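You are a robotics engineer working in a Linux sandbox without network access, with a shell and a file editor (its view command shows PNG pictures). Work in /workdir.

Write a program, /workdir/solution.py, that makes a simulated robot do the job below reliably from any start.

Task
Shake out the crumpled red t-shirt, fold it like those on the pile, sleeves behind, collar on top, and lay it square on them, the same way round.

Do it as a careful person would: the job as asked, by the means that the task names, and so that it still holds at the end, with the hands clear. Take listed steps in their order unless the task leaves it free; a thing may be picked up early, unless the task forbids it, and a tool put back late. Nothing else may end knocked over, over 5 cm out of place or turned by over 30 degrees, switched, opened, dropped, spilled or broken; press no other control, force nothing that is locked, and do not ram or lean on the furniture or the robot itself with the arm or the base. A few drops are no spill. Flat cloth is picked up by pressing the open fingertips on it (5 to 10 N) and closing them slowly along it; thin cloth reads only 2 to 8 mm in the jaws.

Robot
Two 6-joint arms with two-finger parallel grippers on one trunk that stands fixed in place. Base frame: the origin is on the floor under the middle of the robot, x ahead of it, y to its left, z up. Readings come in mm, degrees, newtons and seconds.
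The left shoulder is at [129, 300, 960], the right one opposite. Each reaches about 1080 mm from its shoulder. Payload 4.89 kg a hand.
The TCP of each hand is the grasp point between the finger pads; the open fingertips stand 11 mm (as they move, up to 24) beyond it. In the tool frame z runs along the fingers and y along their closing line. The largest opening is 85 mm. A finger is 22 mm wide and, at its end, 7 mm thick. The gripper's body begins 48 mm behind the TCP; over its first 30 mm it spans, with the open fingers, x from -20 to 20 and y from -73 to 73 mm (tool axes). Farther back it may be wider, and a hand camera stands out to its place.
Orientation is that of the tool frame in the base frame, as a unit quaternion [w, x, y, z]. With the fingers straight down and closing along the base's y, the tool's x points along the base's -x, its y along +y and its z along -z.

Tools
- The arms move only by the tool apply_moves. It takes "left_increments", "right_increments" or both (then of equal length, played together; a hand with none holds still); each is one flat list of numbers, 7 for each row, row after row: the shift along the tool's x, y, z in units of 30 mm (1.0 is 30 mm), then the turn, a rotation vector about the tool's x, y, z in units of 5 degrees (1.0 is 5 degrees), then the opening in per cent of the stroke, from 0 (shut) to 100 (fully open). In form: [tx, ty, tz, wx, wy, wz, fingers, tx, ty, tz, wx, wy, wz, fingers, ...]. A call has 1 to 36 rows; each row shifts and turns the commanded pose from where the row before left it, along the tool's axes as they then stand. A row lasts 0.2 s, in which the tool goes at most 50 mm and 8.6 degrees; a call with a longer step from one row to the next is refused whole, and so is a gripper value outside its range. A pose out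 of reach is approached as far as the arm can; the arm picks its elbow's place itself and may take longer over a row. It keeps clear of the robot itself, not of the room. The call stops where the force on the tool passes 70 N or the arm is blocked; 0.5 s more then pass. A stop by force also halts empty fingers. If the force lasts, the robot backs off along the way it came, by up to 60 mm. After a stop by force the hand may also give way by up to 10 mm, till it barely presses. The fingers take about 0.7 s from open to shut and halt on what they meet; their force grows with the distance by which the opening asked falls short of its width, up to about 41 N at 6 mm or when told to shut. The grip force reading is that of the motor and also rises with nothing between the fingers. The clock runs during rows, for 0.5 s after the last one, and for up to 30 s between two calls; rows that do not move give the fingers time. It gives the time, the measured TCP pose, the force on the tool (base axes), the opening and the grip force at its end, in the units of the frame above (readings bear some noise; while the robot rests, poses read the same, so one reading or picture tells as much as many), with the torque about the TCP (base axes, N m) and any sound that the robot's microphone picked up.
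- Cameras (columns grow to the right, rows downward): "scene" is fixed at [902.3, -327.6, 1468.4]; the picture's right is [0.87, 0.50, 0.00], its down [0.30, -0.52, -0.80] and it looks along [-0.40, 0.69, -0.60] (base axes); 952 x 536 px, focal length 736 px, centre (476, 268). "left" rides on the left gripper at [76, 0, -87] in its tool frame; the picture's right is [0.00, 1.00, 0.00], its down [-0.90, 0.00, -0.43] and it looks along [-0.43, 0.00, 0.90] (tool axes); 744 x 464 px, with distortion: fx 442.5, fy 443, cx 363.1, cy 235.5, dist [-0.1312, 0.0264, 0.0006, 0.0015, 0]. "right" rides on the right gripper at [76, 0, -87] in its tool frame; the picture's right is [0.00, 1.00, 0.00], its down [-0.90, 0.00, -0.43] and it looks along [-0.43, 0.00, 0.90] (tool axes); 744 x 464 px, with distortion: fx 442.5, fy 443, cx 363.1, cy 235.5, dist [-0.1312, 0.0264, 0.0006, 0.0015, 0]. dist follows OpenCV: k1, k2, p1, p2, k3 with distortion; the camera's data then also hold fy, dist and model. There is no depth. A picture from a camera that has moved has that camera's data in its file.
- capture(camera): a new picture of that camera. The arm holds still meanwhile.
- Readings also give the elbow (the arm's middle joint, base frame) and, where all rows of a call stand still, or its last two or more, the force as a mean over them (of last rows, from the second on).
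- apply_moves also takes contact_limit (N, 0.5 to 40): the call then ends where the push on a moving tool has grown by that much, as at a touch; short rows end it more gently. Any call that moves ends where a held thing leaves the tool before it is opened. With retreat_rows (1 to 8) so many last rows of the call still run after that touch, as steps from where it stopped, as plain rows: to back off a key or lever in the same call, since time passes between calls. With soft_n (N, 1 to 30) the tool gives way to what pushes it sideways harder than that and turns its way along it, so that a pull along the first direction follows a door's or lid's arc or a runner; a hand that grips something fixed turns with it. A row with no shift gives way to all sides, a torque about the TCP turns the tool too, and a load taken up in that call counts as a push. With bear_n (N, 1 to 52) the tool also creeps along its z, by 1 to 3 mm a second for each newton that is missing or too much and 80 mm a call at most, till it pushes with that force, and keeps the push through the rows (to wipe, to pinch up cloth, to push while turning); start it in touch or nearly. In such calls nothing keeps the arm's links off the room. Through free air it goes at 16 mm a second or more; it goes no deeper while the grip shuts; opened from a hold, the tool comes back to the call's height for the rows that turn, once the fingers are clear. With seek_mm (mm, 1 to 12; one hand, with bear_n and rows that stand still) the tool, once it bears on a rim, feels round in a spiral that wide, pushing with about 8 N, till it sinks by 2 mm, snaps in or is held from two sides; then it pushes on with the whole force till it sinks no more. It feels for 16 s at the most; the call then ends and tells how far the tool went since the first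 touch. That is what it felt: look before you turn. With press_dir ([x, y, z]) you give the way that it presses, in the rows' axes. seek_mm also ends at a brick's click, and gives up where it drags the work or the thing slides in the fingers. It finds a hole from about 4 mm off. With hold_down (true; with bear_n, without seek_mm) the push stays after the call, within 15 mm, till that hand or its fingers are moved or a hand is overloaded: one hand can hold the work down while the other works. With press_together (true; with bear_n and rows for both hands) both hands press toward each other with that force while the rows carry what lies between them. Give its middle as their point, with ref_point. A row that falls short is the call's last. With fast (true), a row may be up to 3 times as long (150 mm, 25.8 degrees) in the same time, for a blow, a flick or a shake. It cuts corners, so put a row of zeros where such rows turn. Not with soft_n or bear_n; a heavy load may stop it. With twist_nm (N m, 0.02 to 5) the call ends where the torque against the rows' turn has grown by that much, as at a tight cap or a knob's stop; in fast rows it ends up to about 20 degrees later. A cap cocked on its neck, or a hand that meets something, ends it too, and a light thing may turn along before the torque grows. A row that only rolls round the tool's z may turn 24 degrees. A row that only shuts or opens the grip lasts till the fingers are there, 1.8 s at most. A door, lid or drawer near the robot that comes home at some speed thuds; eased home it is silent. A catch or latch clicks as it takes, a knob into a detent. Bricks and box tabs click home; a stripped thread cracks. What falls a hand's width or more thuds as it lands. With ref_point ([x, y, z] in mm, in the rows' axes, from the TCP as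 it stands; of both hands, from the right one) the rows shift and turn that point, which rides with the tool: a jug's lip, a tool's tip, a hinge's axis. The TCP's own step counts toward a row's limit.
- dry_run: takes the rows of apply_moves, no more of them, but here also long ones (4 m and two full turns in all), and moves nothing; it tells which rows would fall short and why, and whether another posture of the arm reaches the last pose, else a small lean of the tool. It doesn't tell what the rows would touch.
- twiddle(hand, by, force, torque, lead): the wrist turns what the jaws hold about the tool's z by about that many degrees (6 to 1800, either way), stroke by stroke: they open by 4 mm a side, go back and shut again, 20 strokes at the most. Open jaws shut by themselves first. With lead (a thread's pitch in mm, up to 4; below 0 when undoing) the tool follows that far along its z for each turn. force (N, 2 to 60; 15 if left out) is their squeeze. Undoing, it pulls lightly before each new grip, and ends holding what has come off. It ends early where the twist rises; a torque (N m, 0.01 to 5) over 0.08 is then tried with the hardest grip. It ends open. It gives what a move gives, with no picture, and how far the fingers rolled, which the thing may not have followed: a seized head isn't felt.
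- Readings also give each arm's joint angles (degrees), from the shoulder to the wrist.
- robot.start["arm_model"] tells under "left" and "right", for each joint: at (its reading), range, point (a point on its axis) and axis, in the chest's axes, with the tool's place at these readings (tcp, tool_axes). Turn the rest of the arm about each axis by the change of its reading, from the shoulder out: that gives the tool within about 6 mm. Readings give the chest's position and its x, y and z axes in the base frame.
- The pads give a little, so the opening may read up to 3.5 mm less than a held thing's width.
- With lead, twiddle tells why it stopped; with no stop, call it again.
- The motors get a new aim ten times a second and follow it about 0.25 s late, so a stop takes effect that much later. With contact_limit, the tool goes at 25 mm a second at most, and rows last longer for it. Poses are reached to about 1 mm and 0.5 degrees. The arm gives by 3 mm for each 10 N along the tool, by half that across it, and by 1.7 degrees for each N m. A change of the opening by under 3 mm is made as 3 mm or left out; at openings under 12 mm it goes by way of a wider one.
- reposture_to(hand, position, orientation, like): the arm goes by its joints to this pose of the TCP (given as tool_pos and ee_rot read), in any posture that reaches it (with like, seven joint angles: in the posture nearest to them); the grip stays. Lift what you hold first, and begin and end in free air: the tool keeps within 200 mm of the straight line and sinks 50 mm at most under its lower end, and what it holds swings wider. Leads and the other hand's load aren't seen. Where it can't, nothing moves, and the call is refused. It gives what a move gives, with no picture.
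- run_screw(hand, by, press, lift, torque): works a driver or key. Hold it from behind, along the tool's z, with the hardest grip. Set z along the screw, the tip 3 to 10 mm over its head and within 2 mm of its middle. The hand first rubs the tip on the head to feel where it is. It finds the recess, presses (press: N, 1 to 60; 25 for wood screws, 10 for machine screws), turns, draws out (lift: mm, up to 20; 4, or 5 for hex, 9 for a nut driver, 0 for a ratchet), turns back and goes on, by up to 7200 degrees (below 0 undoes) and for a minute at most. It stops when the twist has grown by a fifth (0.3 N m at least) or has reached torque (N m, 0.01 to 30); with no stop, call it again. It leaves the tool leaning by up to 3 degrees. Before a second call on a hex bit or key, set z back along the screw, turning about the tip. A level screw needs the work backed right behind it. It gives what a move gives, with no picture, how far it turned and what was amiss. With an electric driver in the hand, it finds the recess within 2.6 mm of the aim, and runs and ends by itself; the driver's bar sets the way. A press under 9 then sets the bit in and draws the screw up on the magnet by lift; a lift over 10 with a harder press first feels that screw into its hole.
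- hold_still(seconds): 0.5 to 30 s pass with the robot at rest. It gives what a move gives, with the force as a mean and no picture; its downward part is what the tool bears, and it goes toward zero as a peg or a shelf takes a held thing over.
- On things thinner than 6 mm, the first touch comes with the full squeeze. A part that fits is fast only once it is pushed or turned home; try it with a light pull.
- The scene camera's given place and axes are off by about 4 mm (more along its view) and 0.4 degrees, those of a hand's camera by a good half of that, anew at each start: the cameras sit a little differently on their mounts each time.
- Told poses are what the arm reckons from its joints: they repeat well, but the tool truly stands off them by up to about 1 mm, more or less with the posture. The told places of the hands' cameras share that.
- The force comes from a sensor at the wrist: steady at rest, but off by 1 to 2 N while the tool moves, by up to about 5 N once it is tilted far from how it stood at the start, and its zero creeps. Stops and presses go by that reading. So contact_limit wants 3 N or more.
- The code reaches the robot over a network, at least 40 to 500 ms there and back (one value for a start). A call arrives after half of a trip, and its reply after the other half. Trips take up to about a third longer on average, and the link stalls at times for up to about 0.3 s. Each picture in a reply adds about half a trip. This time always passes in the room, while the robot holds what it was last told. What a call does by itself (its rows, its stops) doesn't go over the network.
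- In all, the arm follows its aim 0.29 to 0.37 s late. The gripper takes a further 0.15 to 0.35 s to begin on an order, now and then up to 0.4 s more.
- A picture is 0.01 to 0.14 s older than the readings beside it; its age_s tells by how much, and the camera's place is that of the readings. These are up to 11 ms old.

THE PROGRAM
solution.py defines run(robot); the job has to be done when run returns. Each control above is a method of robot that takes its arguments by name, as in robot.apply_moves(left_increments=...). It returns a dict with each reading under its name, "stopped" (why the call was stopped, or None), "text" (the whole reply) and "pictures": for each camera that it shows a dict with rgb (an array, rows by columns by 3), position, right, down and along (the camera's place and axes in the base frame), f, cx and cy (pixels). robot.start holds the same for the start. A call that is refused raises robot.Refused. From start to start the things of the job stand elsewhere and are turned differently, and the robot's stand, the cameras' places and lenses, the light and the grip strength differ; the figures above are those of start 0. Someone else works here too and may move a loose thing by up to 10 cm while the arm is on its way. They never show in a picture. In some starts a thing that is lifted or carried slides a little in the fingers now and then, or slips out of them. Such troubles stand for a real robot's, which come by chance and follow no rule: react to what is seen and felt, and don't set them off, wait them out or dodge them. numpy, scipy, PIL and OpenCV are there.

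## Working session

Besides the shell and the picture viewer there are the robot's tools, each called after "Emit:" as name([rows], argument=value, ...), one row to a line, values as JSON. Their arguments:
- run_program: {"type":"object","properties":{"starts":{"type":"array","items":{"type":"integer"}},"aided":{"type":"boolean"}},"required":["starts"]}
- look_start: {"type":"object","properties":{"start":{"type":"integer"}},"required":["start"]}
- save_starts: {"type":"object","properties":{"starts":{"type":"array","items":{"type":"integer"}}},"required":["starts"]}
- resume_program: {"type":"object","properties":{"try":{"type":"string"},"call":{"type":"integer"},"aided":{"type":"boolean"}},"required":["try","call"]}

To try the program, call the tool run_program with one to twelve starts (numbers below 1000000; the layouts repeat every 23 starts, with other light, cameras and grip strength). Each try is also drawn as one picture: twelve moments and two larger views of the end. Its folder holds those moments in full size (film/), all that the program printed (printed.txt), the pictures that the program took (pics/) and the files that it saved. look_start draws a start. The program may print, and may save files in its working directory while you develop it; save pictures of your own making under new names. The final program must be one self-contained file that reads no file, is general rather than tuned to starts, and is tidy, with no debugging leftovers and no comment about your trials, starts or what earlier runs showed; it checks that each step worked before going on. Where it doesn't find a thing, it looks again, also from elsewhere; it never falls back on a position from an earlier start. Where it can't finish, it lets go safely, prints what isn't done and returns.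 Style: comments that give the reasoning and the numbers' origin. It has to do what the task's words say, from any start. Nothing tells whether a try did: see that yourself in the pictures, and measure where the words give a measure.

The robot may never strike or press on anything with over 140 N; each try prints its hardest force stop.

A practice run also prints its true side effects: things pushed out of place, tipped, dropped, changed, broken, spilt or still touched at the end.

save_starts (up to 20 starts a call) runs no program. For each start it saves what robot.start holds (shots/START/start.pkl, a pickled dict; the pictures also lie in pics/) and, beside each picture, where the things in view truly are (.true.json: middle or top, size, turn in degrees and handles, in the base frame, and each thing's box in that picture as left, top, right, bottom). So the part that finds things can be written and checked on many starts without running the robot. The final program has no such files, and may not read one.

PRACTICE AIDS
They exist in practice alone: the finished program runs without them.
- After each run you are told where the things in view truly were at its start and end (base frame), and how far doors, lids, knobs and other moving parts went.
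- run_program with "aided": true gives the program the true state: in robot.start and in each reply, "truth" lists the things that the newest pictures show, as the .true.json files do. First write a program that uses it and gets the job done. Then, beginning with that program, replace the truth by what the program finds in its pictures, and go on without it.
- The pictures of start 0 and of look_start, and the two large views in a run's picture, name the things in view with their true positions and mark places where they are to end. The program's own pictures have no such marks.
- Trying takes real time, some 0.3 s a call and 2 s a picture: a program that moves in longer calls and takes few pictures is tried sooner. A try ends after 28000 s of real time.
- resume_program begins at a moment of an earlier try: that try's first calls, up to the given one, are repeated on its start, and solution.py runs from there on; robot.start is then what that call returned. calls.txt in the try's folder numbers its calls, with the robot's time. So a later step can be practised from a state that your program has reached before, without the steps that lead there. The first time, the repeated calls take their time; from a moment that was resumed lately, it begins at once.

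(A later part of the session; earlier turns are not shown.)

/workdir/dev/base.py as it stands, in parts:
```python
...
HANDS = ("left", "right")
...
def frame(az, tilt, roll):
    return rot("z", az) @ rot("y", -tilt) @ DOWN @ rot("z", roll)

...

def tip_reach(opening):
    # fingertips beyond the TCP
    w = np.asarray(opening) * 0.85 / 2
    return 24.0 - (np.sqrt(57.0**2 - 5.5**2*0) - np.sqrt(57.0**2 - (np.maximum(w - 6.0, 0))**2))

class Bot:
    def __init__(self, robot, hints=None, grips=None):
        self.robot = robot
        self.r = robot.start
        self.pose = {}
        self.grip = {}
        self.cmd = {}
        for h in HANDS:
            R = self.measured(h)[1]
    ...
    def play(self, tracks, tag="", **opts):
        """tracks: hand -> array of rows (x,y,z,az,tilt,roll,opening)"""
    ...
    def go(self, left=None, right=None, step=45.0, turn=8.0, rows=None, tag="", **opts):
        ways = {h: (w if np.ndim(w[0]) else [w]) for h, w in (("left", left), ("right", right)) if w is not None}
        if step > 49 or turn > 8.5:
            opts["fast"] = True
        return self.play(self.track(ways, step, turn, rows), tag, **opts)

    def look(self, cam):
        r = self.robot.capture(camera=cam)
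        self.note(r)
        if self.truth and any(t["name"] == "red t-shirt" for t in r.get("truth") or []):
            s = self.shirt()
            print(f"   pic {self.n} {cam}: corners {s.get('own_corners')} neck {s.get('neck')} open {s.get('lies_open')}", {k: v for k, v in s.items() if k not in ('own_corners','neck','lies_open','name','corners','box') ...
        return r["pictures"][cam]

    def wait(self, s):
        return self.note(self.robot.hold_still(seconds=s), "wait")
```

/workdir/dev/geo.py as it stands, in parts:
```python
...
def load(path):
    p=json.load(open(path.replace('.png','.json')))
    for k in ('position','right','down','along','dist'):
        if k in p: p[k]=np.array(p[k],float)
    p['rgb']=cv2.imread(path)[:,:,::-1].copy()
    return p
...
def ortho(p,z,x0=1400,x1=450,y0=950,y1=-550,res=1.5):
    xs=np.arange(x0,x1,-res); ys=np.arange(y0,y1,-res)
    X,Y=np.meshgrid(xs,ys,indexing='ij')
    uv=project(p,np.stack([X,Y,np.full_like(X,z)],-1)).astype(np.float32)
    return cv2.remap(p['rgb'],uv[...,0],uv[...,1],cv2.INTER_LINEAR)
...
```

Emit:
run_program(starts=[0], aided=true)

```text
start 0: the program ran to its end; ended at 30 s after 18 calls; force stops 0; side effects: none; picture: runs/005_start0/film.png
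truly, at the start (base frame, mm): red t-shirt middle [758.0, 295.0, 774.0], its own corners (two of the hem, then the upper outer ends) [[867.0, 195.0, 742.0], [879.0, 365.0, 742.0], [770.0, 276.0, 777.0], [700.0, 189.0, 789.0]], the middle of its top edge [769.0, 349.0, 802.0], 15% lying open; folded red t-shirt middle [851.0, -233.0, 769.0], turned -89.0 degrees; folded red t-shirt middle [857.0, -228.0, 749.0], turned -91.0 degrees
truly, at the end (base frame, mm): red t-shirt middle [758.0, 295.0, 774.0], its own corners (two of the hem, then the upper outer ends) [[867.0, 195.0, 742.0], [879.0, 365.0, 742.0], [770.0, 276.0, 777.0], [700.0, 189.0, 789.0]], the middle of its top edge [769.0, 349.0, 802.0], 15% lying open
0, 1046.5] w=85.2 F=[-0.2, 0.0, 0.1] 
[6 t=12.4 real=14] touch 60 L [699.9, 599.8, 761.1] w=50.9 F=[-0.1, 1.0, 0.9] R [554.3, -78.0, 1046.5] w=85.2 F=[-0.1, -0.5, 0.1] stopped in row 8 (left hand): the force on the tool changed by as much as was asked; the commanded pose now lies on the row's line, as far along as the tool got
    off left [-0.1 -0.2 21.1]
[7 t=13.7 real=16] wait L [699.9, 599.9, 761.1] w=50.9 F=[0.11, 0.97, 0.63] R [554.3, -78.0, 1046.5] w=85.2 F=[-0.05, -0.14, 0.05] 
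[8 t=15.6 real=18]  L [699.6, 600.0, 771.7] w=25.2 F=[0.4, 0.4, 0.6] R [554.3, -78.0, 1046.5] w=85.2 F=[-0.2, -0.5, -0.1] 
[9 t=17.9 real=20] touch 30 L [699.6, 599.8, 764.1] w=25.2 F=[-0.3, 0.9, 1.1] R [554.3, -78.0, 1046.5] w=85.2 F=[-0.2, -0.2, 0.2] stopped in row 7 (left hand): the force on the tool changed by as much as was asked; the commanded pose now lies on the row's line, as far along as the tool got
    off left [-0.4 -0.2 24.1]
[10 t=19.2 real=21] wait L [699.6, 599.8, 764.2] w=25.2 F=[-0.18, 0.86, 0.74] R [554.3, -78.0, 1046.5] w=85.2 F=[-0.06, -0.31, 0.05] 
[11 t=21.0 real=23]  L [700.7, 600.5, 771.8] w=0.0 F=[-0.3, 0.0, 0.5] R [554.3, -78.0, 1046.5] w=85.2 F=[0.0, -0.2, 0.0] 
[12 t=23.3 real=26] touch 0 L [700.6, 600.5, 764.1] w=0.0 F=[0.4, 0.0, 1.4] R [554.4, -78.0, 1046.5] w=85.2 F=[-0.2, -0.2, 0.1] stopped in row 7 (left hand): the force on the tool changed by as much as was asked; the commanded pose now lies on the row's line, as far along as the tool got
    off left [ 0.6  0.5 24.1]
[13 t=24.6 real=28] wait L [700.6, 600.4, 764.1] w=0.0 F=[0.29, 0.13, 0.85] R [554.3, -78.0, 1046.5] w=85.2 F=[-0.05, -0.31, 0.06] 
[14 t=26.7 real=30]  L [699.6, 599.9, 900.3] w=84.7 F=[0.1, 0.2, -0.3] R [554.3, -78.0, 1046.5] w=85.2 F=[0.2, 0.0, 0.2] 
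[15 t=28.8 real=32]  L [864.4, 356.9, 899.0] w=42.5 F=[0.2, 0.4, -0.1] R [849.1, 189.5, 900.0] w=42.7 F=[1.5, -0.5, 0.4] 
   pic 16 left: corners [[867.0, 195.0, 742.0], [879.0, 365.0, 742.0], [770.0, 276.0, 777.0], [700.0, 189.0, 789.0]] neck [769.0, 349.0, 802.0] open 0.15 {'centre': [758.0, 295.0, 774.0], 'top_z': 843.0}
   pic 17 right: corners [[867.0, 195.0, 742.0], [879.0, 365.0, 742.0], [770.0, 276.0, 777.0], [700.0, 189.0, 789.0]] neck [769.0, 349.0, 802.0] open 0.15 {'centre': [758.0, 295.0, 774.0], 'top_z': 843.0}
   pic 18 scene: corners [[867.0, 195.0, 742.0], [879.0, 365.0, 742.0], [770.0, 276.0, 777.0], [700.0, 189.0, 789.0]] neck [769.0, 349.0, 802.0] open 0.15 {'centre': [758.0, 295.0, 774.0], 'top_z': 843.0}
```

```bash
cd /workdir; head -9 runs/005_start0/printed.txt | cut -c1-120; cat > dev/mont.py <<'E'
import sys, cv2, numpy as np, glob, os
# usage: mont.py out cols width files...
out,cols,w=sys.argv[1],int(sys.argv[2]),int(sys.argv[3])
ims=[]
for f in sys.argv[4:]:
    im=cv2.imread(f); h=int(w*464/744)
    s=min(w/im.shape[1],h/im.shape[0])
    im=cv2.resize(im,None,fx=s,fy=s,interpolation=cv2.INTER_AREA if s<1 else cv2.INTER_CUBIC)
    c=np.zeros((h,w,3),np.uint8); c[:im.shape[0],:im.shape[1]]=im[:h,:w]
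    cv2.putText(c,os.path.basename(f)[:-4],(3,14),0,0.5,(0,255,255),1)
    ims.append(c)
while len(ims)%cols: ims.append(np.zeros_like(ims[0]))
cv2.imwrite(out,np.vstack([np.hstack(ims[i:i+cols]) for i in range(0,len(ims),cols)]))
E
python3 dev/mont.py out/a.png 2 744 runs/005_start0/pics/01[678]*.png
```

```text
[1 t=1.5 real=2]  L [699.4, 600.4, 800.6] w=85.2 F=[0.7, 0.3, 0.7] R [554.5, -78.1, 1046.5] w=85.2 F=[-0.3, -0.2, -0.1] 
[2 t=3.3 real=3]  L [699.2, 600.5, 772.2] w=85.2 F=[-0.4, 0.6, 1.2] R [554.3, -78.0, 1046.5] w=85.2 F=[0.0, -0.5, 0.0] 
[3 t=6.8 real=6] touch 100 L [699.6, 600.9, 751.0] w=85.2 F=[0.7, 0.4, 1.9] R [554.3, -78.0, 1046.5] w=85.2 F=[0.0, 0.0,
    off left [-0.4  0.9 11. ]
[4 t=8.2 real=9] wait L [699.6, 600.9, 751.0] w=85.2 F=[0.55, 0.31, 1.47] R [554.3, -78.0, 1046.5] w=85.2 F=[0.02, -0.14
[5 t=10.1 real=11]  L [699.7, 599.9, 771.4] w=50.9 F=[0.1, 0.8, 0.2] R [554.3, -78.0, 1046.5] w=85.2 F=[-0.2, 0.0, 0.1] 
[6 t=12.4 real=14] touch 60 L [699.9, 599.8, 761.1] w=50.9 F=[-0.1, 1.0, 0.9] R [554.3, -78.0, 1046.5] w=85.2 F=[-0.1, -
    off left [-0.1 -0.2 21.1]
[7 t=13.7 real=16] wait L [699.9, 599.9, 761.1] w=50.9 F=[0.11, 0.97, 0.63] R [554.3, -78.0, 1046.5] w=85.2 F=[-0.05, -0[ WARN:0@0.008] global loadsave.cpp:275 findDecoder imread_('runs/005_start0/pics/01[678]*.png'): can't open/read file: check file path/integrity
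Traceback (most recent call last):
  File "/workdir/dev/mont.py", line 7, in <module>
    s=min(w/im.shape[1],h/im.shape[0])
            ^^^^^^^^
AttributeError: 'NoneType' object has no attribute 'shape'
```

View /workdir/out/a.png

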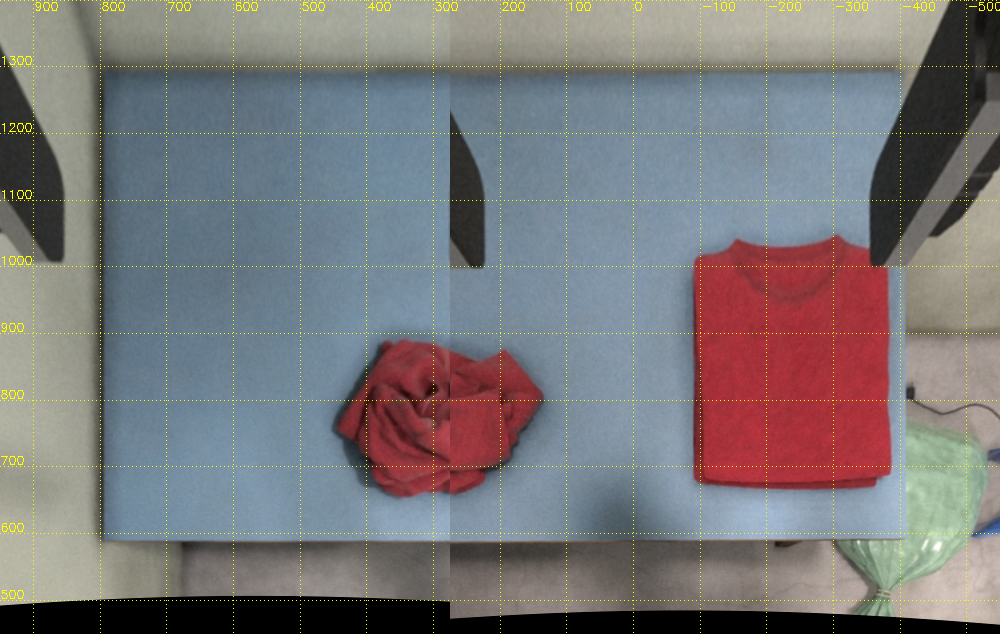

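```bash
cd /workdir; ls runs/005_start0/pics/; python3 dev/mont.py out/a.png 2 744 $(ls runs/005_start0/pics/*.png | tail -3)
```

```text
000_left.json
000_left.png
000_right.json
000_right.png
000_scene.json
000_scene.png
021_left.json
021_left.png
022_right.json
022_right.png
023_scene.json
023_scene.png
```

View /workdir/out/a.png

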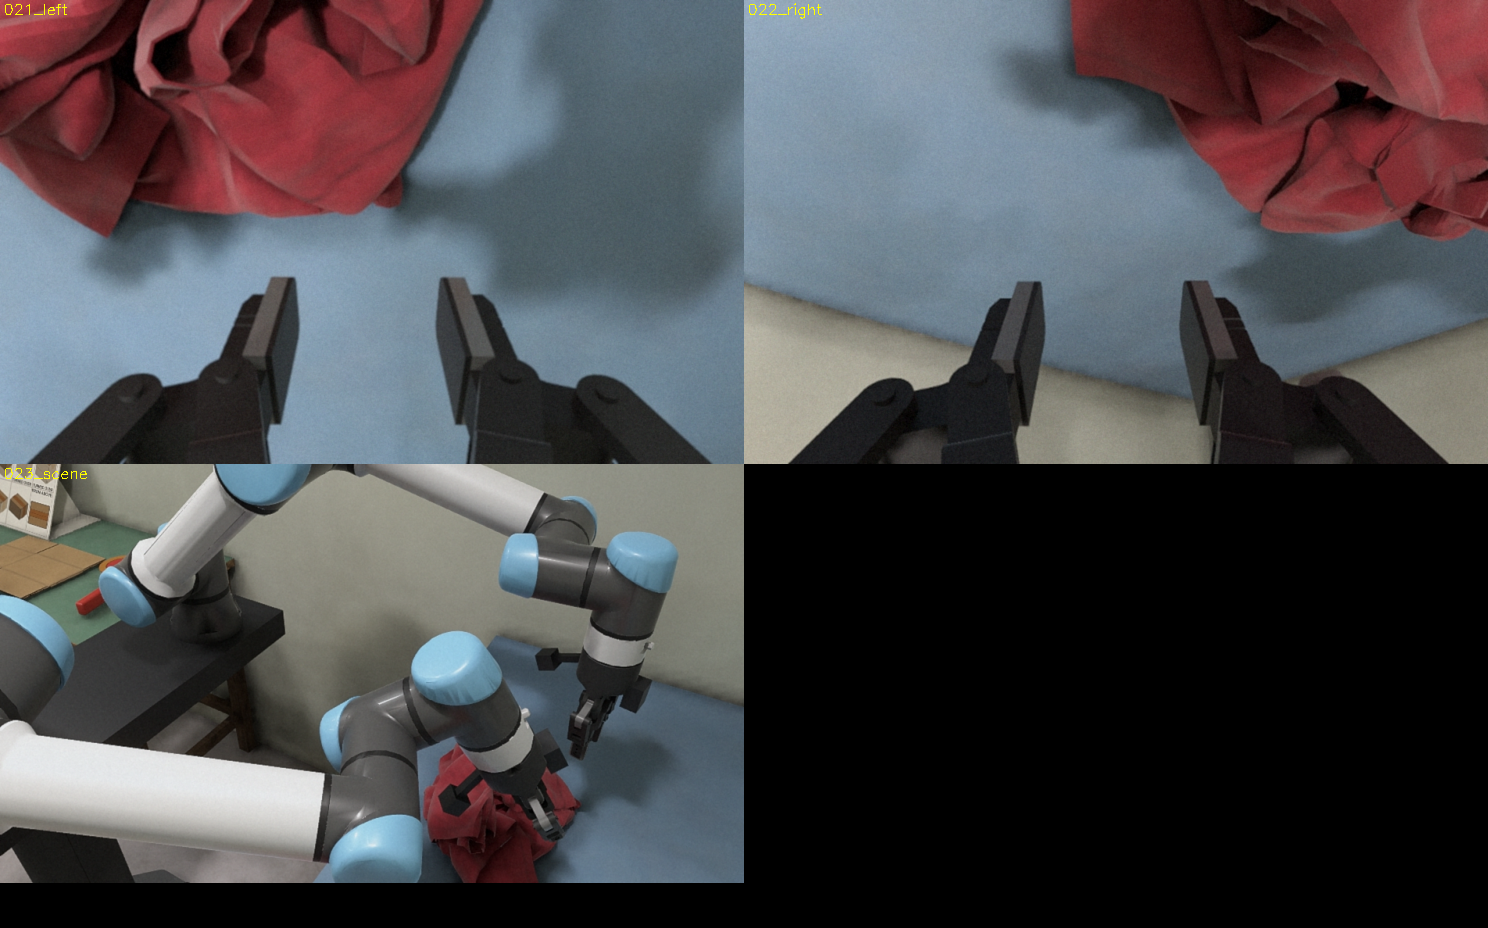

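```bash
cd /workdir; python3 - <<'E'
s=open('dev/base.py').read()
a=s.index('def tip_reach'); b=s.index('class Bot')
s=s[:a]+'''def tip_reach(opening):
    return 24.4 - 13.4 * (np.abs(np.asarray(opening, float) * 0.85 - 12) / 73) ** 2.2

def tip_drop(ang, opening):
    R = frame(*ang)
    return -R[2, 2] * tip_reach(opening) + 11 * abs(R[2, 0]) + (opening * 0.425 + 7) * abs(R[2, 1])

'''+s[b:]
s+='''
    def pinch(self, h, xy, ang, z=740, op=50, n=7, over=25):
        d = tip_drop(ang, op)
        self.go(**{h: [*xy, z + d + over, *ang, op]}, step=60, turn=12)
        self.go(**{h: [*xy, z + d - 6, *ang, op]}, step=4, contact_limit=4, tag="touch")
        q = self.pose[h].copy()
        R = frame(*q[3:])
        rows = [np.r_[q, op]] * 2 + [np.r_[q, o] for o in np.linspace(op, 0, 9)[1:]] + [np.r_[q, 0]] * 2
        return self.play({h: np.array(rows)}, "pinch", bear_n=n, press_dir=[float(v) for v in R.T @ [0, 0, -1]])
'''
open('dev/base.py','w').write(s)
E
cat > dev/e1.py <<'E'
def run(robot):
    b = Bot(robot)
    b.pinch("left", (866, 360), (-10, 0, 0), over=40)
    b.pinch("right", (845, 190), (40, 30, 0))
    b.go(left=[850, 380, 900, -10, 10, 0], right=[820, 150, 900, 40, 30, 0])
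    b.look("left"); b.look("right"); b.look("scene")
    b.go(left=[700, 400, 1350, -10, 60, 0], right=[700, 0, 1350, 30, 60, 0])
    b.wait(1)
    b.look("scene")
E
cat dev/base.py dev/e1.py > solution.py
```

```text
(no output)
```

Emit:
resume_program(try="005_start0", call=15, aided=true)

```text
start 0: the program ran to its end; ended at 65 s after 13 calls; force stops 0; side effects: work shirt is still touched; picture: runs/006_start0/film.png
truly, at the start (base frame, mm): red t-shirt middle [758.0, 295.0, 774.0], its own corners (two of the hem, then the upper outer ends) [[867.0, 195.0, 742.0], [879.0, 365.0, 742.0], [770.0, 276.0, 777.0], [700.0, 189.0, 789.0]], the middle of its top edge [769.0, 349.0, 802.0], 15% lying open; folded red t-shirt middle [851.0, -233.0, 769.0], turned -89.0 degrees; folded red t-shirt middle [857.0, -228.0, 749.0], turned -91.0 degrees
truly, at the end (base frame, mm): red t-shirt middle [697.0, 266.0, 1145.0], its own corners (two of the hem, then the upper outer ends) [[735.0, 19.0, 1337.0], [732.0, 400.0, 1346.0], [712.0, 308.0, 1256.0], [664.0, 192.0, 829.0]], the middle of its top edge [658.0, 390.0, 1147.0], 15% lying open
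[1 t=30.2 real=62]  L [866.1, 360.5, 803.2] w=42.5 F=[0.5, 0.6, 0.5] R [850.1, 190.1, 899.7] w=42.7 F=[0.9, -0.3, -0.1] 
[2 t=33.4 real=131] touch L [866.1, 360.7, 768.6] w=42.7 F=[0.4, 0.9, 3.3] R [850.0, 190.0, 899.8] w=42.7 F=[0.7, -0.3, 0.1] stopped in row 12 (left hand): the force on the tool changed by as much as was asked; the commanded pose now lies on the row's line, as far along as the tool got
    off left [ 0.1  0.7 12.2]
[3 t=42.2 real=334] pinch L [866.3, 359.2, 769.7] w=6.7 F=[-0.27, -0.02, 6.95] R [849.8, 190.0, 900.0] w=42.7 F=[0.79, -0.24, 0.03] 
[4 t=43.8 real=393]  L [866.1, 359.5, 769.6] w=6.7 F=[0.2, -0.6, 8.1] R [846.5, 191.5, 789.3] w=42.7 F=[0.6, -0.1, 0.6] 
    off right [ 1.5  1.5 -0.6]
[5 t=46.0 real=447] touch L [866.1, 359.6, 770.4] w=6.7 F=[-0.2, 0.6, 3.0] R [847.3, 191.4, 772.2] w=42.7 F=[1.3, -0.5, 2.3] stopped in row 7 (right hand): the force on the tool changed by as much as was asked; the commanded pose now lies on the row's line, as far along as the tool got
    off right [ 2.3  1.4 13.3]
[6 t=56.0 real=745] pinch L [865.9, 359.5, 770.6] w=6.7 F=[-0.13, 0.62, 2.6] R [847.3, 192.0, 771.3] w=4.1 F=[0.47, 0.15, 6.63] 
[7 t=58.0 real=789]  L [849.8, 380.6, 899.4] w=6.5 F=[-0.3, 0.4, -0.6] R [820.5, 150.1, 895.3] w=4.1 F=[0.9, -0.2, -0.1] 
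    off right [ 0.5  0.1 -4.7]
   pic 8 left: corners [[841.0, 165.0, 869.0], [869.0, 381.0, 872.0], [801.0, 302.0, 805.0], [713.0, 186.0, 785.0]] neck [763.0, 351.0, 842.0] open 0.15 {'centre': [768.0, 303.0, 797.0], 'top_z': 898.0}
   pic 9 right: corners [[841.0, 165.0, 869.0], [869.0, 381.0, 872.0], [801.0, 302.0, 805.0], [713.0, 186.0, 785.0]] neck [763.0, 351.0, 842.0] open 0.15 {'centre': [768.0, 303.0, 797.0], 'top_z': 898.0}
   pic 10 scene: corners [[841.0, 165.0, 869.0], [869.0, 381.0, 872.0], [801.0, 302.0, 805.0], [713.0, 186.0, 785.0]] neck [763.0, 351.0, 842.0] open 0.15 {'centre': [768.0, 303.0, 797.0], 'top_z': 898.0}
[11 t=62.9 real=908]  L [699.1, 401.8, 1349.7] w=6.5 F=[-1.4, 0.9, -0.5] R [702.6, 2.6, 1348.2] w=4.1 F=[1.5, 1.2, -0.4] 
    off left [-0.9  1.8 -0.3]
    off right [ 2.6  2.6 -1.8]
[12 t=64.8 real=940] wait L [699.2, 401.7, 1349.4] w=6.5 F=[-1.17, 0.81, -0.87] R [703.1, 2.9, 1347.8] w=4.1 F=[1.69, 1.08, -0.36] 
   pic 13 scene: corners [[735.0, 19.0, 1337.0], [732.0, 399.0, 1346.0], [712.0, 309.0, 1256.0], [671.0, 193.0, 829.0]] neck [661.0, 391.0, 1146.0] open 0.14 {'centre': [699.0, 266.0, 1145.0], 'top_z': 1357.0}
```

```bash
cd /workdir; ls runs/006_start0/pics/ runs/006_start0/film; cat runs/006_start0/calls.txt | tail -14; uptime; python3 dev/mont.py out/a.png 2 640 $(ls runs/006_start0/pics/*.png | tail -4)
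```

```text
runs/006_start0/film:
00_0s.png
01_7s.png
02_12s.png
03_18s.png
04_23s.png
05_29s.png
06_42s.png
07_56s.png
08_59s.png
09_65s.png
10_65s.png
11_65s.png

runs/006_start0/pics/:
031_left.json
031_left.png
032_right.json
032_right.png
033_scene.json
033_scene.png
037_scene.json
037_scene.png
15 28.8 s apply_moves
16 30.2 s apply_moves
17 33.4 s apply_moves
18 42.2 s apply_moves
19 43.8 s apply_moves
20 46.0 s apply_moves
21 56.0 s apply_moves
22 58.0 s apply_moves
23 58.4 s capture
24 58.9 s capture
25 59.4 s capture
26 62.9 s apply_moves
27 64.8 s hold_still
28 65.2 s capture
 16:02:13 up 47 min,  0 users,  load average: 0.00, 0.00, 0.00
```

View /workdir/out/a.png

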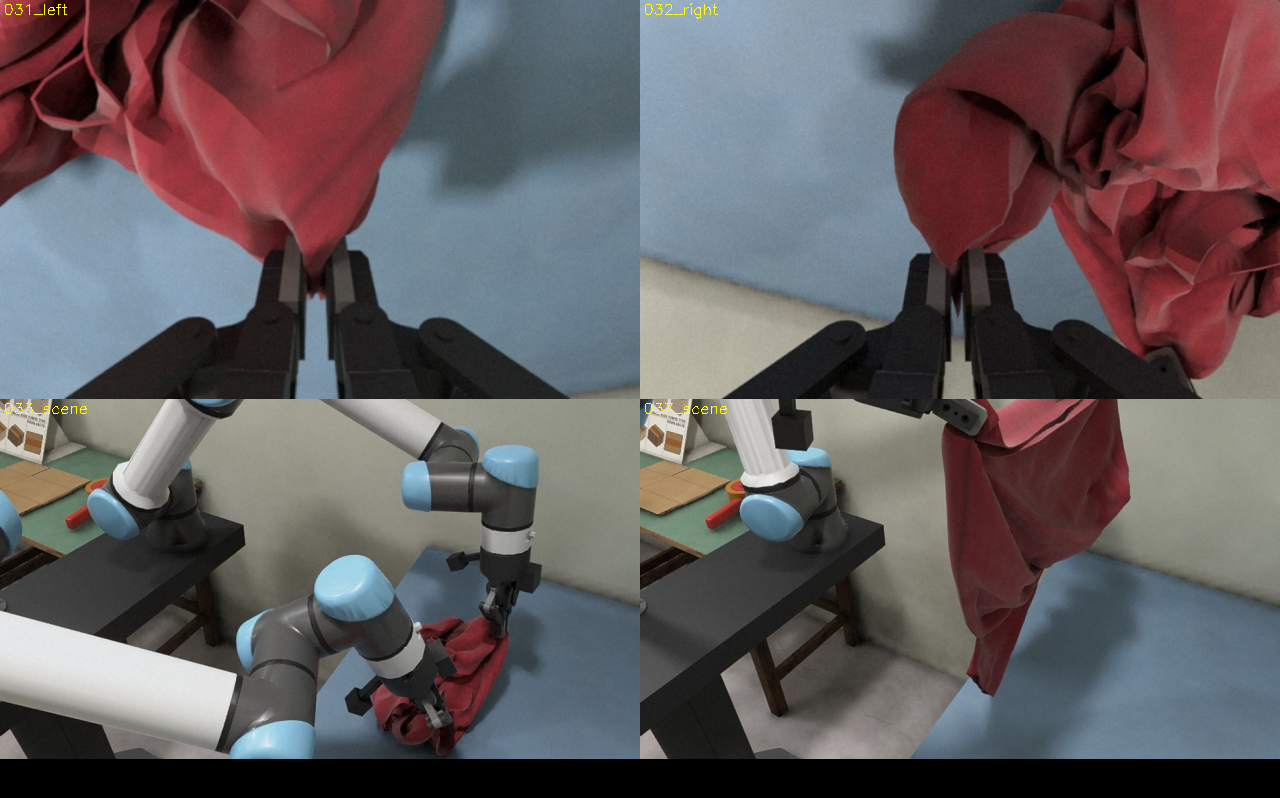

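View /workdir/runs/006_start0/film.png

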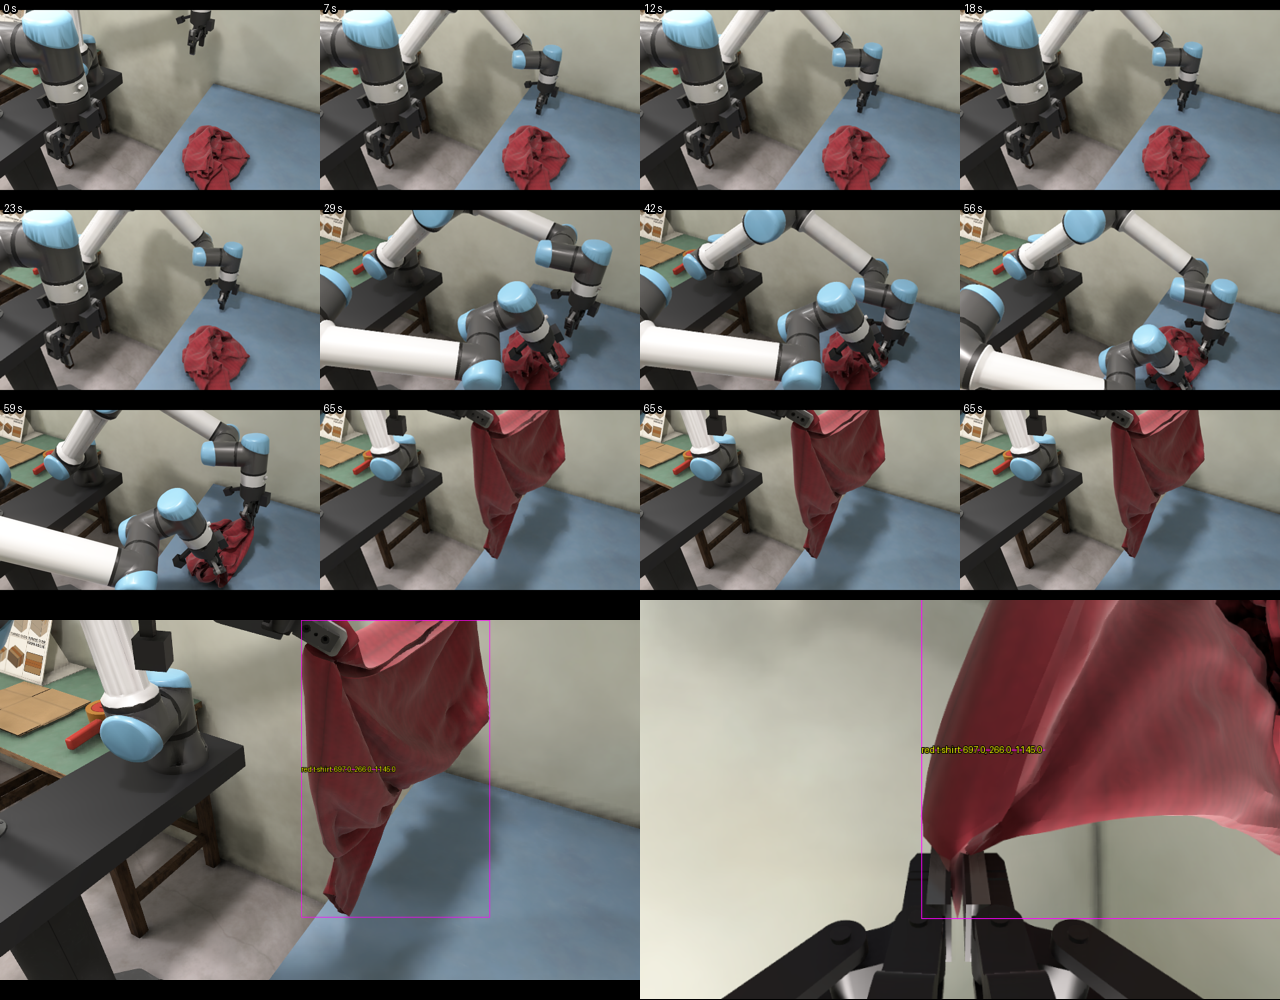

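Emit:
run_program(starts=[1,3,5,7,8,9,12,20], aided=true)

```text
start 1: the program ran to its end; ended at 5 s after 5 calls; force stops 0; side effects: work shirt is still touched; picture: runs/007_start1/film.png
truly, at the start (base frame, mm): red t-shirt middle [773.0, 256.0, 774.0], its own corners (two of the hem, then the upper outer ends) [[853.0, 131.0, 742.0], [909.0, 291.0, 742.0], [780.0, 234.0, 777.0], [690.0, 169.0, 790.0]], the middle of its top edge [799.0, 305.0, 802.0], 15% lying open
truly, at the end (base frame, mm): red t-shirt middle [774.0, 256.0, 773.0], its own corners (two of the hem, then the upper outer ends) [[853.0, 131.0, 742.0], [909.0, 291.0, 742.0], [780.0, 234.0, 776.0], [690.0, 169.0, 789.0]], the middle of its top edge [802.0, 305.0, 800.0], 15% lying open
begin 1798387446.9353793
[1 t=1.6 real=3]  L [639.6, 329.7, 1329.6] w=85.2 F=[0.1, 0.1, -0.2] R [589.7, -200.1, 1330.1] w=85.2 F=[-0.1, 0.1, -0.2] 
   pic 2 left: corners [[853.0, 131.0, 742.0], [909.0, 291.0, 742.0], [780.0, 234.0, 777.0], [690.0, 169.0, 790.0]] neck [799.0, 305.0, 802.0] open 0.15 {'centre': [773.0, 256.0, 774.0], 'top_z': 843.0}
   pic 3 right: corners [[853.0, 131.0, 742.0], [909.0, 291.0, 742.0], [780.0, 234.0, 777.0], [690.0, 169.0, 790.0]] neck [799.0, 305.0, 802.0] open 0.15 {'centre': [773.0, 256.0, 774.0], 'top_z': 843.0}
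[4 t=3.7 real=12]  L [772.9, 255.9, 1000.0] w=85.2 F=[-0.2, 0.2, -0.3] R [590.5, -200.4, 1329.3] w=85.2 F=[0.4, 0.1, -0.2] 
near 1798387459.1730812
[5 t=4.9 real=29]  L [772.3, 256.0, 830.8] w=85.2 F=[0.3, 0.4, 0.8] R [589.8, -200.5, 1329.6] w=85.2 F=[0.0, -0.2, 0.6] 
end 1798387475.7306938

start 3: the program ran to its end; ended at 6 s after 5 calls; force stops 0; side effects: work shirt is still touched; picture: runs/007_start3/film.png
truly, at the start (base frame, mm): red t-shirt middle [760.0, 278.0, 774.0], its own corners (two of the hem, then the upper outer ends) [[894.0, 215.0, 742.0], [856.0, 380.0, 742.0], [777.0, 263.0, 777.0], [736.0, 160.0, 790.0]], the middle of its top edge [755.0, 333.0, 802.0], 15% lying open
truly, at the end (base frame, mm): red t-shirt middle [760.0, 278.0, 774.0], its own corners (two of the hem, then the upper outer ends) [[894.0, 215.0, 742.0], [856.0, 380.0, 742.0], [777.0, 263.0, 777.0], [736.0, 160.0, 789.0]], the middle of its top edge [754.0, 331.0, 800.0], 15% lying open
begin 1798387444.8468456
[1 t=2.4 real=4]  L [640.5, 329.9, 1330.2] w=85.2 F=[0.0, 0.0, 0.1] R [590.0, -198.7, 1330.3] w=85.2 F=[0.1, -0.3, 0.0] 
   pic 2 left: corners [[894.0, 215.0, 742.0], [856.0, 380.0, 742.0], [777.0, 263.0, 777.0], [736.0, 160.0, 790.0]] neck [755.0, 333.0, 802.0] open 0.15 {'centre': [760.0, 278.0, 774.0], 'top_z': 843.0}
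   pic 3 right: corners [[894.0, 215.0, 742.0], [856.0, 380.0, 742.0], [777.0, 263.0, 777.0], [736.0, 160.0, 790.0]] neck [755.0, 333.0, 802.0] open 0.15 {'centre': [760.0, 278.0, 774.0], 'top_z': 843.0}
[4 t=4.2 real=10]  L [760.3, 278.8, 999.2] w=85.2 F=[0.0, -0.3, 0.1] R [590.5, -198.9, 1329.9] w=85.2 F=[0.9, -0.2, 0.3] 
near 1798387455.147302
[5 t=5.5 real=34]  L [760.4, 278.7, 830.2] w=85.2 F=[0.1, -0.1, 0.3] R [590.2, -198.7, 1330.2] w=85.2 F=[0.6, -0.1, 0.2] 
end 1798387478.491804

start 5: the program ran to its end; ended at 6 s after 5 calls; force stops 0; side effects: work shirt is still touched; picture: runs/007_start5/film.png
truly, at the start (base frame, mm): red t-shirt middle [799.0, 234.0, 774.0], its own corners (two of the hem, then the upper outer ends) [[873.0, 106.0, 742.0], [936.0, 264.0, 742.0], [804.0, 212.0, 777.0], [712.0, 151.0, 790.0]], the middle of its top edge [826.0, 282.0, 802.0], 15% lying open; folded red t-shirt middle [901.0, -283.0, 769.0], turned -89.0 degrees; folded red t-shirt middle [907.0, -278.0, 749.0], turned -91.0 degrees
truly, at the end (base frame, mm): red t-shirt middle [799.0, 234.0, 774.0], its own corners (two of the hem, then the upper outer ends) [[873.0, 106.0, 742.0], [936.0, 264.0, 742.0], [804.0, 212.0, 776.0], [712.0, 151.0, 790.0]], the middle of its top edge [829.0, 283.0, 800.0], 15% lying open
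begin 1798387496.7291734
[1 t=1.3 real=3]  L [639.1, 330.7, 1330.2] w=85.2 F=[-0.5, -0.1, 0.0] R [589.5, -200.1, 1329.1] w=85.2 F=[0.1, 0.0, -0.6] 
   pic 2 left: corners [[873.0, 106.0, 742.0], [936.0, 264.0, 742.0], [804.0, 212.0, 777.0], [712.0, 151.0, 790.0]] neck [826.0, 282.0, 802.0] open 0.15 {'centre': [799.0, 234.0, 774.0], 'top_z': 843.0}
   pic 3 right: corners [[873.0, 106.0, 742.0], [936.0, 264.0, 742.0], [804.0, 212.0, 777.0], [712.0, 151.0, 790.0]] neck [826.0, 282.0, 802.0] open 0.15 {'centre': [799.0, 234.0, 774.0], 'top_z': 843.0}
[4 t=3.7 real=11]  L [798.8, 234.9, 1001.0] w=85.2 F=[-0.4, 0.0, 0.1] R [589.5, -199.9, 1329.8] w=85.2 F=[0.3, 0.4, -0.2] 
near 1798387508.128524
[5 t=5.6 real=54]  L [798.9, 234.9, 830.3] w=85.2 F=[-0.5, 0.2, 0.6] R [589.7, -199.8, 1329.7] w=85.2 F=[0.1, 0.5, 0.1] 
end 1798387551.1350641

start 7: the program ran to its end; ended at 6 s after 5 calls; force stops 0; side effects: work shirt is still touched; picture: runs/007_start7/film.png
truly, at the start (base frame, mm): red t-shirt middle [799.0, 338.0, 774.0], its own corners (two of the hem, then the upper outer ends) [[861.0, 204.0, 742.0], [939.0, 355.0, 742.0], [803.0, 316.0, 777.0], [705.0, 264.0, 789.0]], the middle of its top edge [831.0, 384.0, 802.0], 15% lying open; folded red t-shirt middle [851.0, -133.0, 769.0], turned -89.0 degrees; folded red t-shirt middle [857.0, -128.0, 749.0], turned -91.0 degrees
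truly, at the end (base frame, mm): red t-shirt middle [799.0, 338.0, 773.0], its own corners (two of the hem, then the upper outer ends) [[862.0, 204.0, 742.0], [939.0, 355.0, 742.0], [803.0, 316.0, 776.0], [705.0, 263.0, 789.0]], the middle of its top edge [833.0, 384.0, 801.0], 15% lying open
begin 1798387460.1681893
[1 t=1.7 real=3]  L [639.7, 329.7, 1330.5] w=85.1 F=[-0.4, 0.0, 0.5] R [589.8, -200.1, 1330.1] w=85.1 F=[0.1, -0.2, 0.0] 
   pic 2 left: corners [[861.0, 204.0, 742.0], [939.0, 355.0, 742.0], [803.0, 316.0, 777.0], [705.0, 264.0, 789.0]] neck [831.0, 384.0, 802.0] open 0.15 {'centre': [799.0, 338.0, 774.0], 'top_z': 843.0}
   pic 3 right: corners [[861.0, 204.0, 742.0], [939.0, 355.0, 742.0], [803.0, 316.0, 777.0], [705.0, 264.0, 789.0]] neck [831.0, 384.0, 802.0] open 0.15 {'centre': [799.0, 338.0, 774.0], 'top_z': 843.0}
[4 t=4.2 real=12]  L [799.0, 338.5, 999.7] w=85.1 F=[0.1, -0.1, 0.3] R [590.2, -200.3, 1329.9] w=85.1 F=[0.1, 0.0, -0.2] 
near 1798387472.0704484
[5 t=5.5 real=23]  L [799.0, 338.1, 830.9] w=85.1 F=[0.0, -0.1, 0.2] R [589.7, -200.2, 1330.2] w=85.1 F=[0.2, -0.1, -0.7] 
end 1798387483.028584

start 8: the program ran to its end; ended at 5 s after 5 calls; force stops 0; side effects: work shirt is still touched; picture: runs/007_start8/film.png
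truly, at the start (base frame, mm): red t-shirt middle [789.0, 181.0, 774.0], its own corners (two of the hem, then the upper outer ends) [[841.0, 43.0, 742.0], [930.0, 188.0, 742.0], [791.0, 159.0, 777.0], [690.0, 114.0, 790.0]], the middle of its top edge [824.0, 224.0, 802.0], 15% lying open; folded red t-shirt middle [851.0, -333.0, 769.0], turned -89.0 degrees
truly, at the end (base frame, mm): red t-shirt middle [790.0, 181.0, 774.0], its own corners (two of the hem, then the upper outer ends) [[841.0, 43.0, 742.0], [930.0, 188.0, 742.0], [791.0, 159.0, 777.0], [690.0, 114.0, 790.0]], the middle of its top edge [826.0, 224.0, 800.0], 15% lying open
begin 1798387444.0923574
[1 t=1.5 real=3]  L [639.7, 329.4, 1329.9] w=85.3 F=[-0.2, -0.4, 0.4] R [589.3, -200.0, 1329.4] w=85.3 F=[-0.1, 0.2, 0.4] 
   pic 2 left: corners [[841.0, 43.0, 742.0], [930.0, 188.0, 742.0], [791.0, 159.0, 777.0], [690.0, 114.0, 790.0]] neck [824.0, 224.0, 802.0] open 0.15 {'centre': [789.0, 181.0, 774.0], 'top_z': 843.0}
   pic 3 right: corners [[841.0, 43.0, 742.0], [930.0, 188.0, 742.0], [791.0, 159.0, 777.0], [690.0, 114.0, 790.0]] neck [824.0, 224.0, 802.0] open 0.15 {'centre': [789.0, 181.0, 774.0], 'top_z': 843.0}
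[4 t=3.4 real=10]  L [788.5, 181.0, 1000.1] w=85.3 F=[0.3, -0.8, -0.1] R [589.4, -200.2, 1329.6] w=85.3 F=[-0.3, -0.4, 0.4] 
near 1798387454.088252
[5 t=4.6 real=32]  L [789.3, 181.5, 830.5] w=85.3 F=[-0.4, 0.3, 0.3] R [589.4, -200.1, 1329.6] w=85.3 F=[0.2, 0.1, 0.4] 
end 1798387475.7647548

start 9: the program ran to its end; ended at 7 s after 5 calls; force stops 0; side effects: work shirt is still touched; picture: runs/007_start9/film.png
truly, at the start (base frame, mm): red t-shirt middle [832.0, 321.0, 774.0], its own corners (two of the hem, then the upper outer ends) [[939.0, 219.0, 742.0], [955.0, 388.0, 742.0], [843.0, 302.0, 777.0], [772.0, 217.0, 790.0]], the middle of its top edge [844.0, 375.0, 802.0], 15% lying open
truly, at the end (base frame, mm): red t-shirt middle [832.0, 321.0, 774.0], its own corners (two of the hem, then the upper outer ends) [[939.0, 219.0, 742.0], [955.0, 388.0, 742.0], [843.0, 302.0, 777.0], [771.0, 217.0, 789.0]], the middle of its top edge [846.0, 376.0, 800.0], 15% lying open
begin 1798387496.7517102
[1 t=1.5 real=3]  L [639.7, 330.0, 1330.2] w=85.1 F=[-0.5, -0.1, -0.4] R [590.1, -199.6, 1330.4] w=85.1 F=[0.1, 0.0, 0.2] 
   pic 2 left: corners [[939.0, 219.0, 742.0], [955.0, 388.0, 742.0], [843.0, 302.0, 777.0], [772.0, 217.0, 790.0]] neck [844.0, 375.0, 802.0] open 0.15 {'centre': [832.0, 321.0, 774.0], 'top_z': 843.0}
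   pic 3 right: corners [[939.0, 219.0, 742.0], [955.0, 388.0, 742.0], [843.0, 302.0, 777.0], [772.0, 217.0, 790.0]] neck [844.0, 375.0, 802.0] open 0.15 {'centre': [832.0, 321.0, 774.0], 'top_z': 843.0}
[4 t=4.8 real=13]  L [832.4, 321.7, 1001.8] w=85.1 F=[-0.3, 0.0, 0.2] R [590.0, -199.4, 1330.1] w=85.1 F=[0.2, -0.4, 0.1] 
near 1798387509.9556878
[5 t=7.0 real=61]  L [832.0, 321.3, 830.5] w=85.1 F=[0.5, -0.4, 0.8] R [590.0, -199.4, 1330.1] w=85.1 F=[-0.5, 0.1, 0.3] 
end 1798387557.699655

start 12: the program ran to its end; ended at 7 s after 5 calls; force stops 0; side effects: work shirt is still touched; picture: runs/007_start12/film.png
truly, at the start (base frame, mm): red t-shirt middle [828.0, 308.0, 774.0], its own corners (two of the hem, then the upper outer ends) [[962.0, 244.0, 742.0], [925.0, 410.0, 742.0], [845.0, 293.0, 777.0], [803.0, 190.0, 790.0]], the middle of its top edge [823.0, 363.0, 802.0], 15% lying open
truly, at the end (base frame, mm): red t-shirt middle [828.0, 308.0, 774.0], its own corners (two of the hem, then the upper outer ends) [[962.0, 244.0, 742.0], [925.0, 410.0, 742.0], [845.0, 293.0, 777.0], [803.0, 190.0, 789.0]], the middle of its top edge [823.0, 361.0, 800.0], 15% lying open
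begin 1798387445.0426652
[1 t=1.6 real=3]  L [639.9, 330.2, 1329.3] w=85.1 F=[0.7, 0.8, 1.3] R [589.9, -200.3, 1329.6] w=85.1 F=[0.3, 0.8, -0.9] 
   pic 2 left: corners [[962.0, 244.0, 742.0], [925.0, 410.0, 742.0], [845.0, 293.0, 777.0], [803.0, 190.0, 790.0]] neck [823.0, 363.0, 802.0] open 0.15 {'centre': [828.0, 308.0, 774.0], 'top_z': 843.0}
   pic 3 right: corners [[962.0, 244.0, 742.0], [925.0, 410.0, 742.0], [845.0, 293.0, 777.0], [803.0, 190.0, 790.0]] neck [823.0, 363.0, 802.0] open 0.15 {'centre': [828.0, 308.0, 774.0], 'top_z': 843.0}
[4 t=4.5 real=12]  L [827.9, 309.0, 1001.0] w=85.1 F=[-0.7, 0.7, 1.5] R [589.8, -199.6, 1329.8] w=85.1 F=[0.4, 0.6, -1.1] 
near 1798387457.0848463
[5 t=6.6 real=45]  L [828.3, 308.4, 830.2] w=85.1 F=[0.2, 0.5, 1.2] R [589.8, -199.7, 1329.8] w=85.1 F=[0.2, 0.7, -0.8] 
end 1798387489.8487892

start 20: the program ran to its end; ended at 6 s after 5 calls; force stops 0; side effects: work shirt is still touched; picture: runs/007_start20/film.png
truly, at the start (base frame, mm): red t-shirt middle [743.0, 140.0, 774.0], its own corners (two of the hem, then the upper outer ends) [[845.0, 33.0, 742.0], [870.0, 201.0, 742.0], [754.0, 120.0, 777.0], [678.0, 39.0, 789.0]], the middle of its top edge [759.0, 193.0, 802.0], 15% lying open
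truly, at the end (base frame, mm): red t-shirt middle [743.0, 140.0, 774.0], its own corners (two of the hem, then the upper outer ends) [[845.0, 33.0, 742.0], [870.0, 201.0, 742.0], [754.0, 120.0, 777.0], [678.0, 39.0, 788.0]], the middle of its top edge [761.0, 193.0, 799.0], 15% lying open
begin 1798387448.1427872
[1 t=2.1 real=4]  L [640.1, 331.6, 1330.2] w=85.3 F=[-0.2, -0.1, 0.0] R [590.2, -198.8, 1330.3] w=85.3 F=[-0.6, 0.2, -1.2] 
   pic 2 left: corners [[845.0, 33.0, 742.0], [870.0, 201.0, 742.0], [754.0, 120.0, 777.0], [678.0, 39.0, 789.0]] neck [759.0, 193.0, 802.0] open 0.15 {'centre': [743.0, 140.0, 774.0], 'top_z': 843.0}
   pic 3 right: corners [[845.0, 33.0, 742.0], [870.0, 201.0, 742.0], [754.0, 120.0, 777.0], [678.0, 39.0, 789.0]] neck [759.0, 193.0, 802.0] open 0.15 {'centre': [743.0, 140.0, 774.0], 'top_z': 843.0}
[4 t=3.8 real=12]  L [741.9, 141.5, 1000.3] w=85.3 F=[0.4, -0.5, -0.1] R [589.5, -198.9, 1330.6] w=85.3 F=[0.5, 0.3, -0.6] 
near 1798387460.0288146
[5 t=5.7 real=41]  L [742.7, 139.9, 830.4] w=85.3 F=[-0.8, -0.1, -0.4] R [590.7, -198.5, 1330.1] w=85.3 F=[1.2, -0.1, -0.4] 
end 1798387488.958557
```

```bash
cd /workdir; cat > dev/kin.py <<'E'
SIDE = {"left": 1.0, "right": -1.0}
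UPPER, FORE, OFFSET, LINK, HAND = 425.0, 392.0, 134.0, 100.0, 242.0

def ik(h, p, R):
    """joint angles, slack and link points for the start's branch"""
    s = SIDE[h]
    base = np.array([60.0, 420.0 * s, 960.0])
    z = R[:, 2]
    W = p - HAND * z
    d = W - base
    rho = np.hypot(d[0], d[1])
    psi = np.arctan2(d[1], d[0]) + s * np.arcsin(min(1.0, OFFSET / max(rho, 1)))
    er = np.array([np.cos(psi), np.sin(psi), 0.0]); et = np.array([-np.sin(psi), np.cos(psi), 0.0]); ez = np.array([0, 0, 1.0])
    t = np.arctan2(z @ er, -z[2])
    a5 = er * np.cos(t) + ez * np.sin(t)
    W1 = W - LINK * a5
    r, hh = (W1 - base) @ er, W1[2] - base[2]
    D = np.hypot(r, hh)
    q3 = np.arccos(np.clip((D * D - UPPER**2 - FORE**2) / (2 * UPPER * FORE), -1, 1))
    q2 = np.arctan2(r, hh) - np.arctan2(FORE * np.sin(q3), UPPER + FORE * np.cos(q3))
    beta = np.arcsin(np.clip(z @ et, -1, 1))
    q6 = s * np.arctan2(R[:, 1] @ a5, -R[:, 0] @ a5) * -1
    elbow = base + UPPER * (er * np.sin(q2) + ez * np.cos(q2))
    q = np.degrees([-s * psi, q2, q3, q2 + q3 + t, np.pi / 2 + s * beta, q6])
    inner = -s * et
    caps = [(base + 138 * inner, elbow + 138 * inner, 62), (elbow + 7 * inner, W1 - 127 * inner, 55),
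            (W1 - 165 * inner, W1 + 15 * inner, 50), (W1 - 30 * a5, W + 15 * a5, 48), (W - 30 * z, p - 90 * z, 48),
            (p - 70 * z, p + 5 * z, 28), (p - 87 * z + 76 * R[:, 0], p - 100 * z - 50 * R[:, 0], 22)]
    return q, UPPER + FORE - D, rho, caps
E
cat > dev/t1.py <<'E'
import pickle,re,glob
exec(open('dev/base.py').read()); exec(open('dev/kin.py').read())
for i in (0,1,5):
    s=pickle.load(open(f'shots/{i}/start.pkl','rb'))
    for h in HANDS:
        w,x,y,z=s[h+'_ee_rot']
        q,sl,rho,_=ik(h,np.array(s[h+'_tool_pos']),Rotation.from_quat([x,y,z,w]).as_matrix())
        print(h,np.round(q,1),s[h+'_joint angles'],round(sl))
for h in HANDS:
  for t in (0,20,35,45,55,70,90):
    out=[]
    for z in (765,800,1066,1200,1350,1460,1600,1700):
        best=0
        for r in range(400,1120,4):
            if ik(h,np.array([60+r,420*SIDE[h],z]),frame(0,t,0))[1]>3: best=r
        out.append(best)
    print(h,t,out)
  break
import sys; sys.path.insert(0,'dev')
from geo import *
for i in range(23):
    s=pickle.load(open(f'shots/{i}/start.pkl','rb'))
    p=s['pictures']['right']
    o=ortho(p,779,res=2).astype(float); m=(o[...,0]>1.6*o[...,1])&(o[...,0]>60)
    n,l,st,c=cv2.connectedComponentsWithStats(m.astype(np.uint8))
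    k=[j for j in range(1,n) if st[j,4]>2000 and 950-2*c[j][0]<30][0]
    o=ortho(p,740,res=2).astype(float); b=(o[...,2]>1.15*o[...,0])[:,400:500].mean(1)
    print(i,'pile left',950-2*st[k,0],'near',1400-2*(st[k,1]+st[k,3]),'table front',1400-2*np.nonzero(b>.5)[0].max(),end=' | ' if i%3<2 else '\n')
E
python3 dev/t1.py
```

```text
left [-29.8   3.8 101.8 105.6  90.  -29.9] [-29.8, 3.8, 0.0, 101.8, 105.6, 90.0, -29.9] 301
right [ 21.8  14.   88.4 102.5  90.   21.8] [21.8, 14.0, 0.0, 88.3, 102.4, 90.0, 21.8] 231
left [-26.7  -1.   95.7  94.7  90.  -26.7] [-26.7, -1.0, 0.0, 95.7, 94.7, 90.0, -26.7] 268
right [28.3  6.6 88.3 94.9 90.  28.3] [28.3, 6.6, 0.0, 88.3, 94.9, 90.0, 28.2] 230
left [-17.6   3.8  92.2  96.   90.  -17.6] [-17.6, 3.8, 0.0, 92.2, 96.0, 90.0, -17.7] 250
right [ 17.3  20.7  83.3 104.   90.   17.3] [17.3, 20.7, 0.0, 83.3, 104.0, 90.0, 17.2] 206
left 0 [920, 916, 844, 764, 624, 452, 0, 0]
left 20 [1000, 1000, 944, 876, 756, 616, 0, 0]
left 35 [1040, 1044, 1004, 948, 848, 736, 468, 0]
left 45 [1060, 1064, 1036, 992, 904, 804, 596, 0]
left 55 [1068, 1072, 1060, 1024, 948, 860, 692, 440]
left 70 [1060, 1068, 1080, 1052, 992, 924, 792, 644]
left 90 [1012, 1024, 1064, 1052, 1012, 960, 864, 760]
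0 pile left -88 near 648 table front 592 | 1 pile left -90 near 642 table front 590 | 2 pile left -92 near 648 table front 588
3 pile left -84 near 644 table front 592 | 4 pile left -132 near 648 table front 560 | 5 pile left -138 near 698 table front 584
6 pile left -132 near 644 table front 592 | 7 pile left 8 near 648 table front 594 | 8 pile left -186 near 648 table front 596
9 pile left -90 near 650 table front 592 | 10 pile left -92 near 648 table front 594 | 11 pile left -40 near 644 table front 590
12 pile left -84 near 642 table front 588 | 13 pile left -40 near 650 table front 592 | 14 pile left -190 near 644 table front 592
15 pile left -186 near 648 table front 592 | 16 pile left -82 near 646 table front 590 | 17 pile left -186 near 654 table front 596
18 pile left -90 near 650 table front 594 | 19 pile left -88 near 650 table front 592 | 20 pile left -182 near 642 table front 588
21 pile left -92 near 650 table front 592 | 22 pile left -82 near 648 table front 594 | 
```

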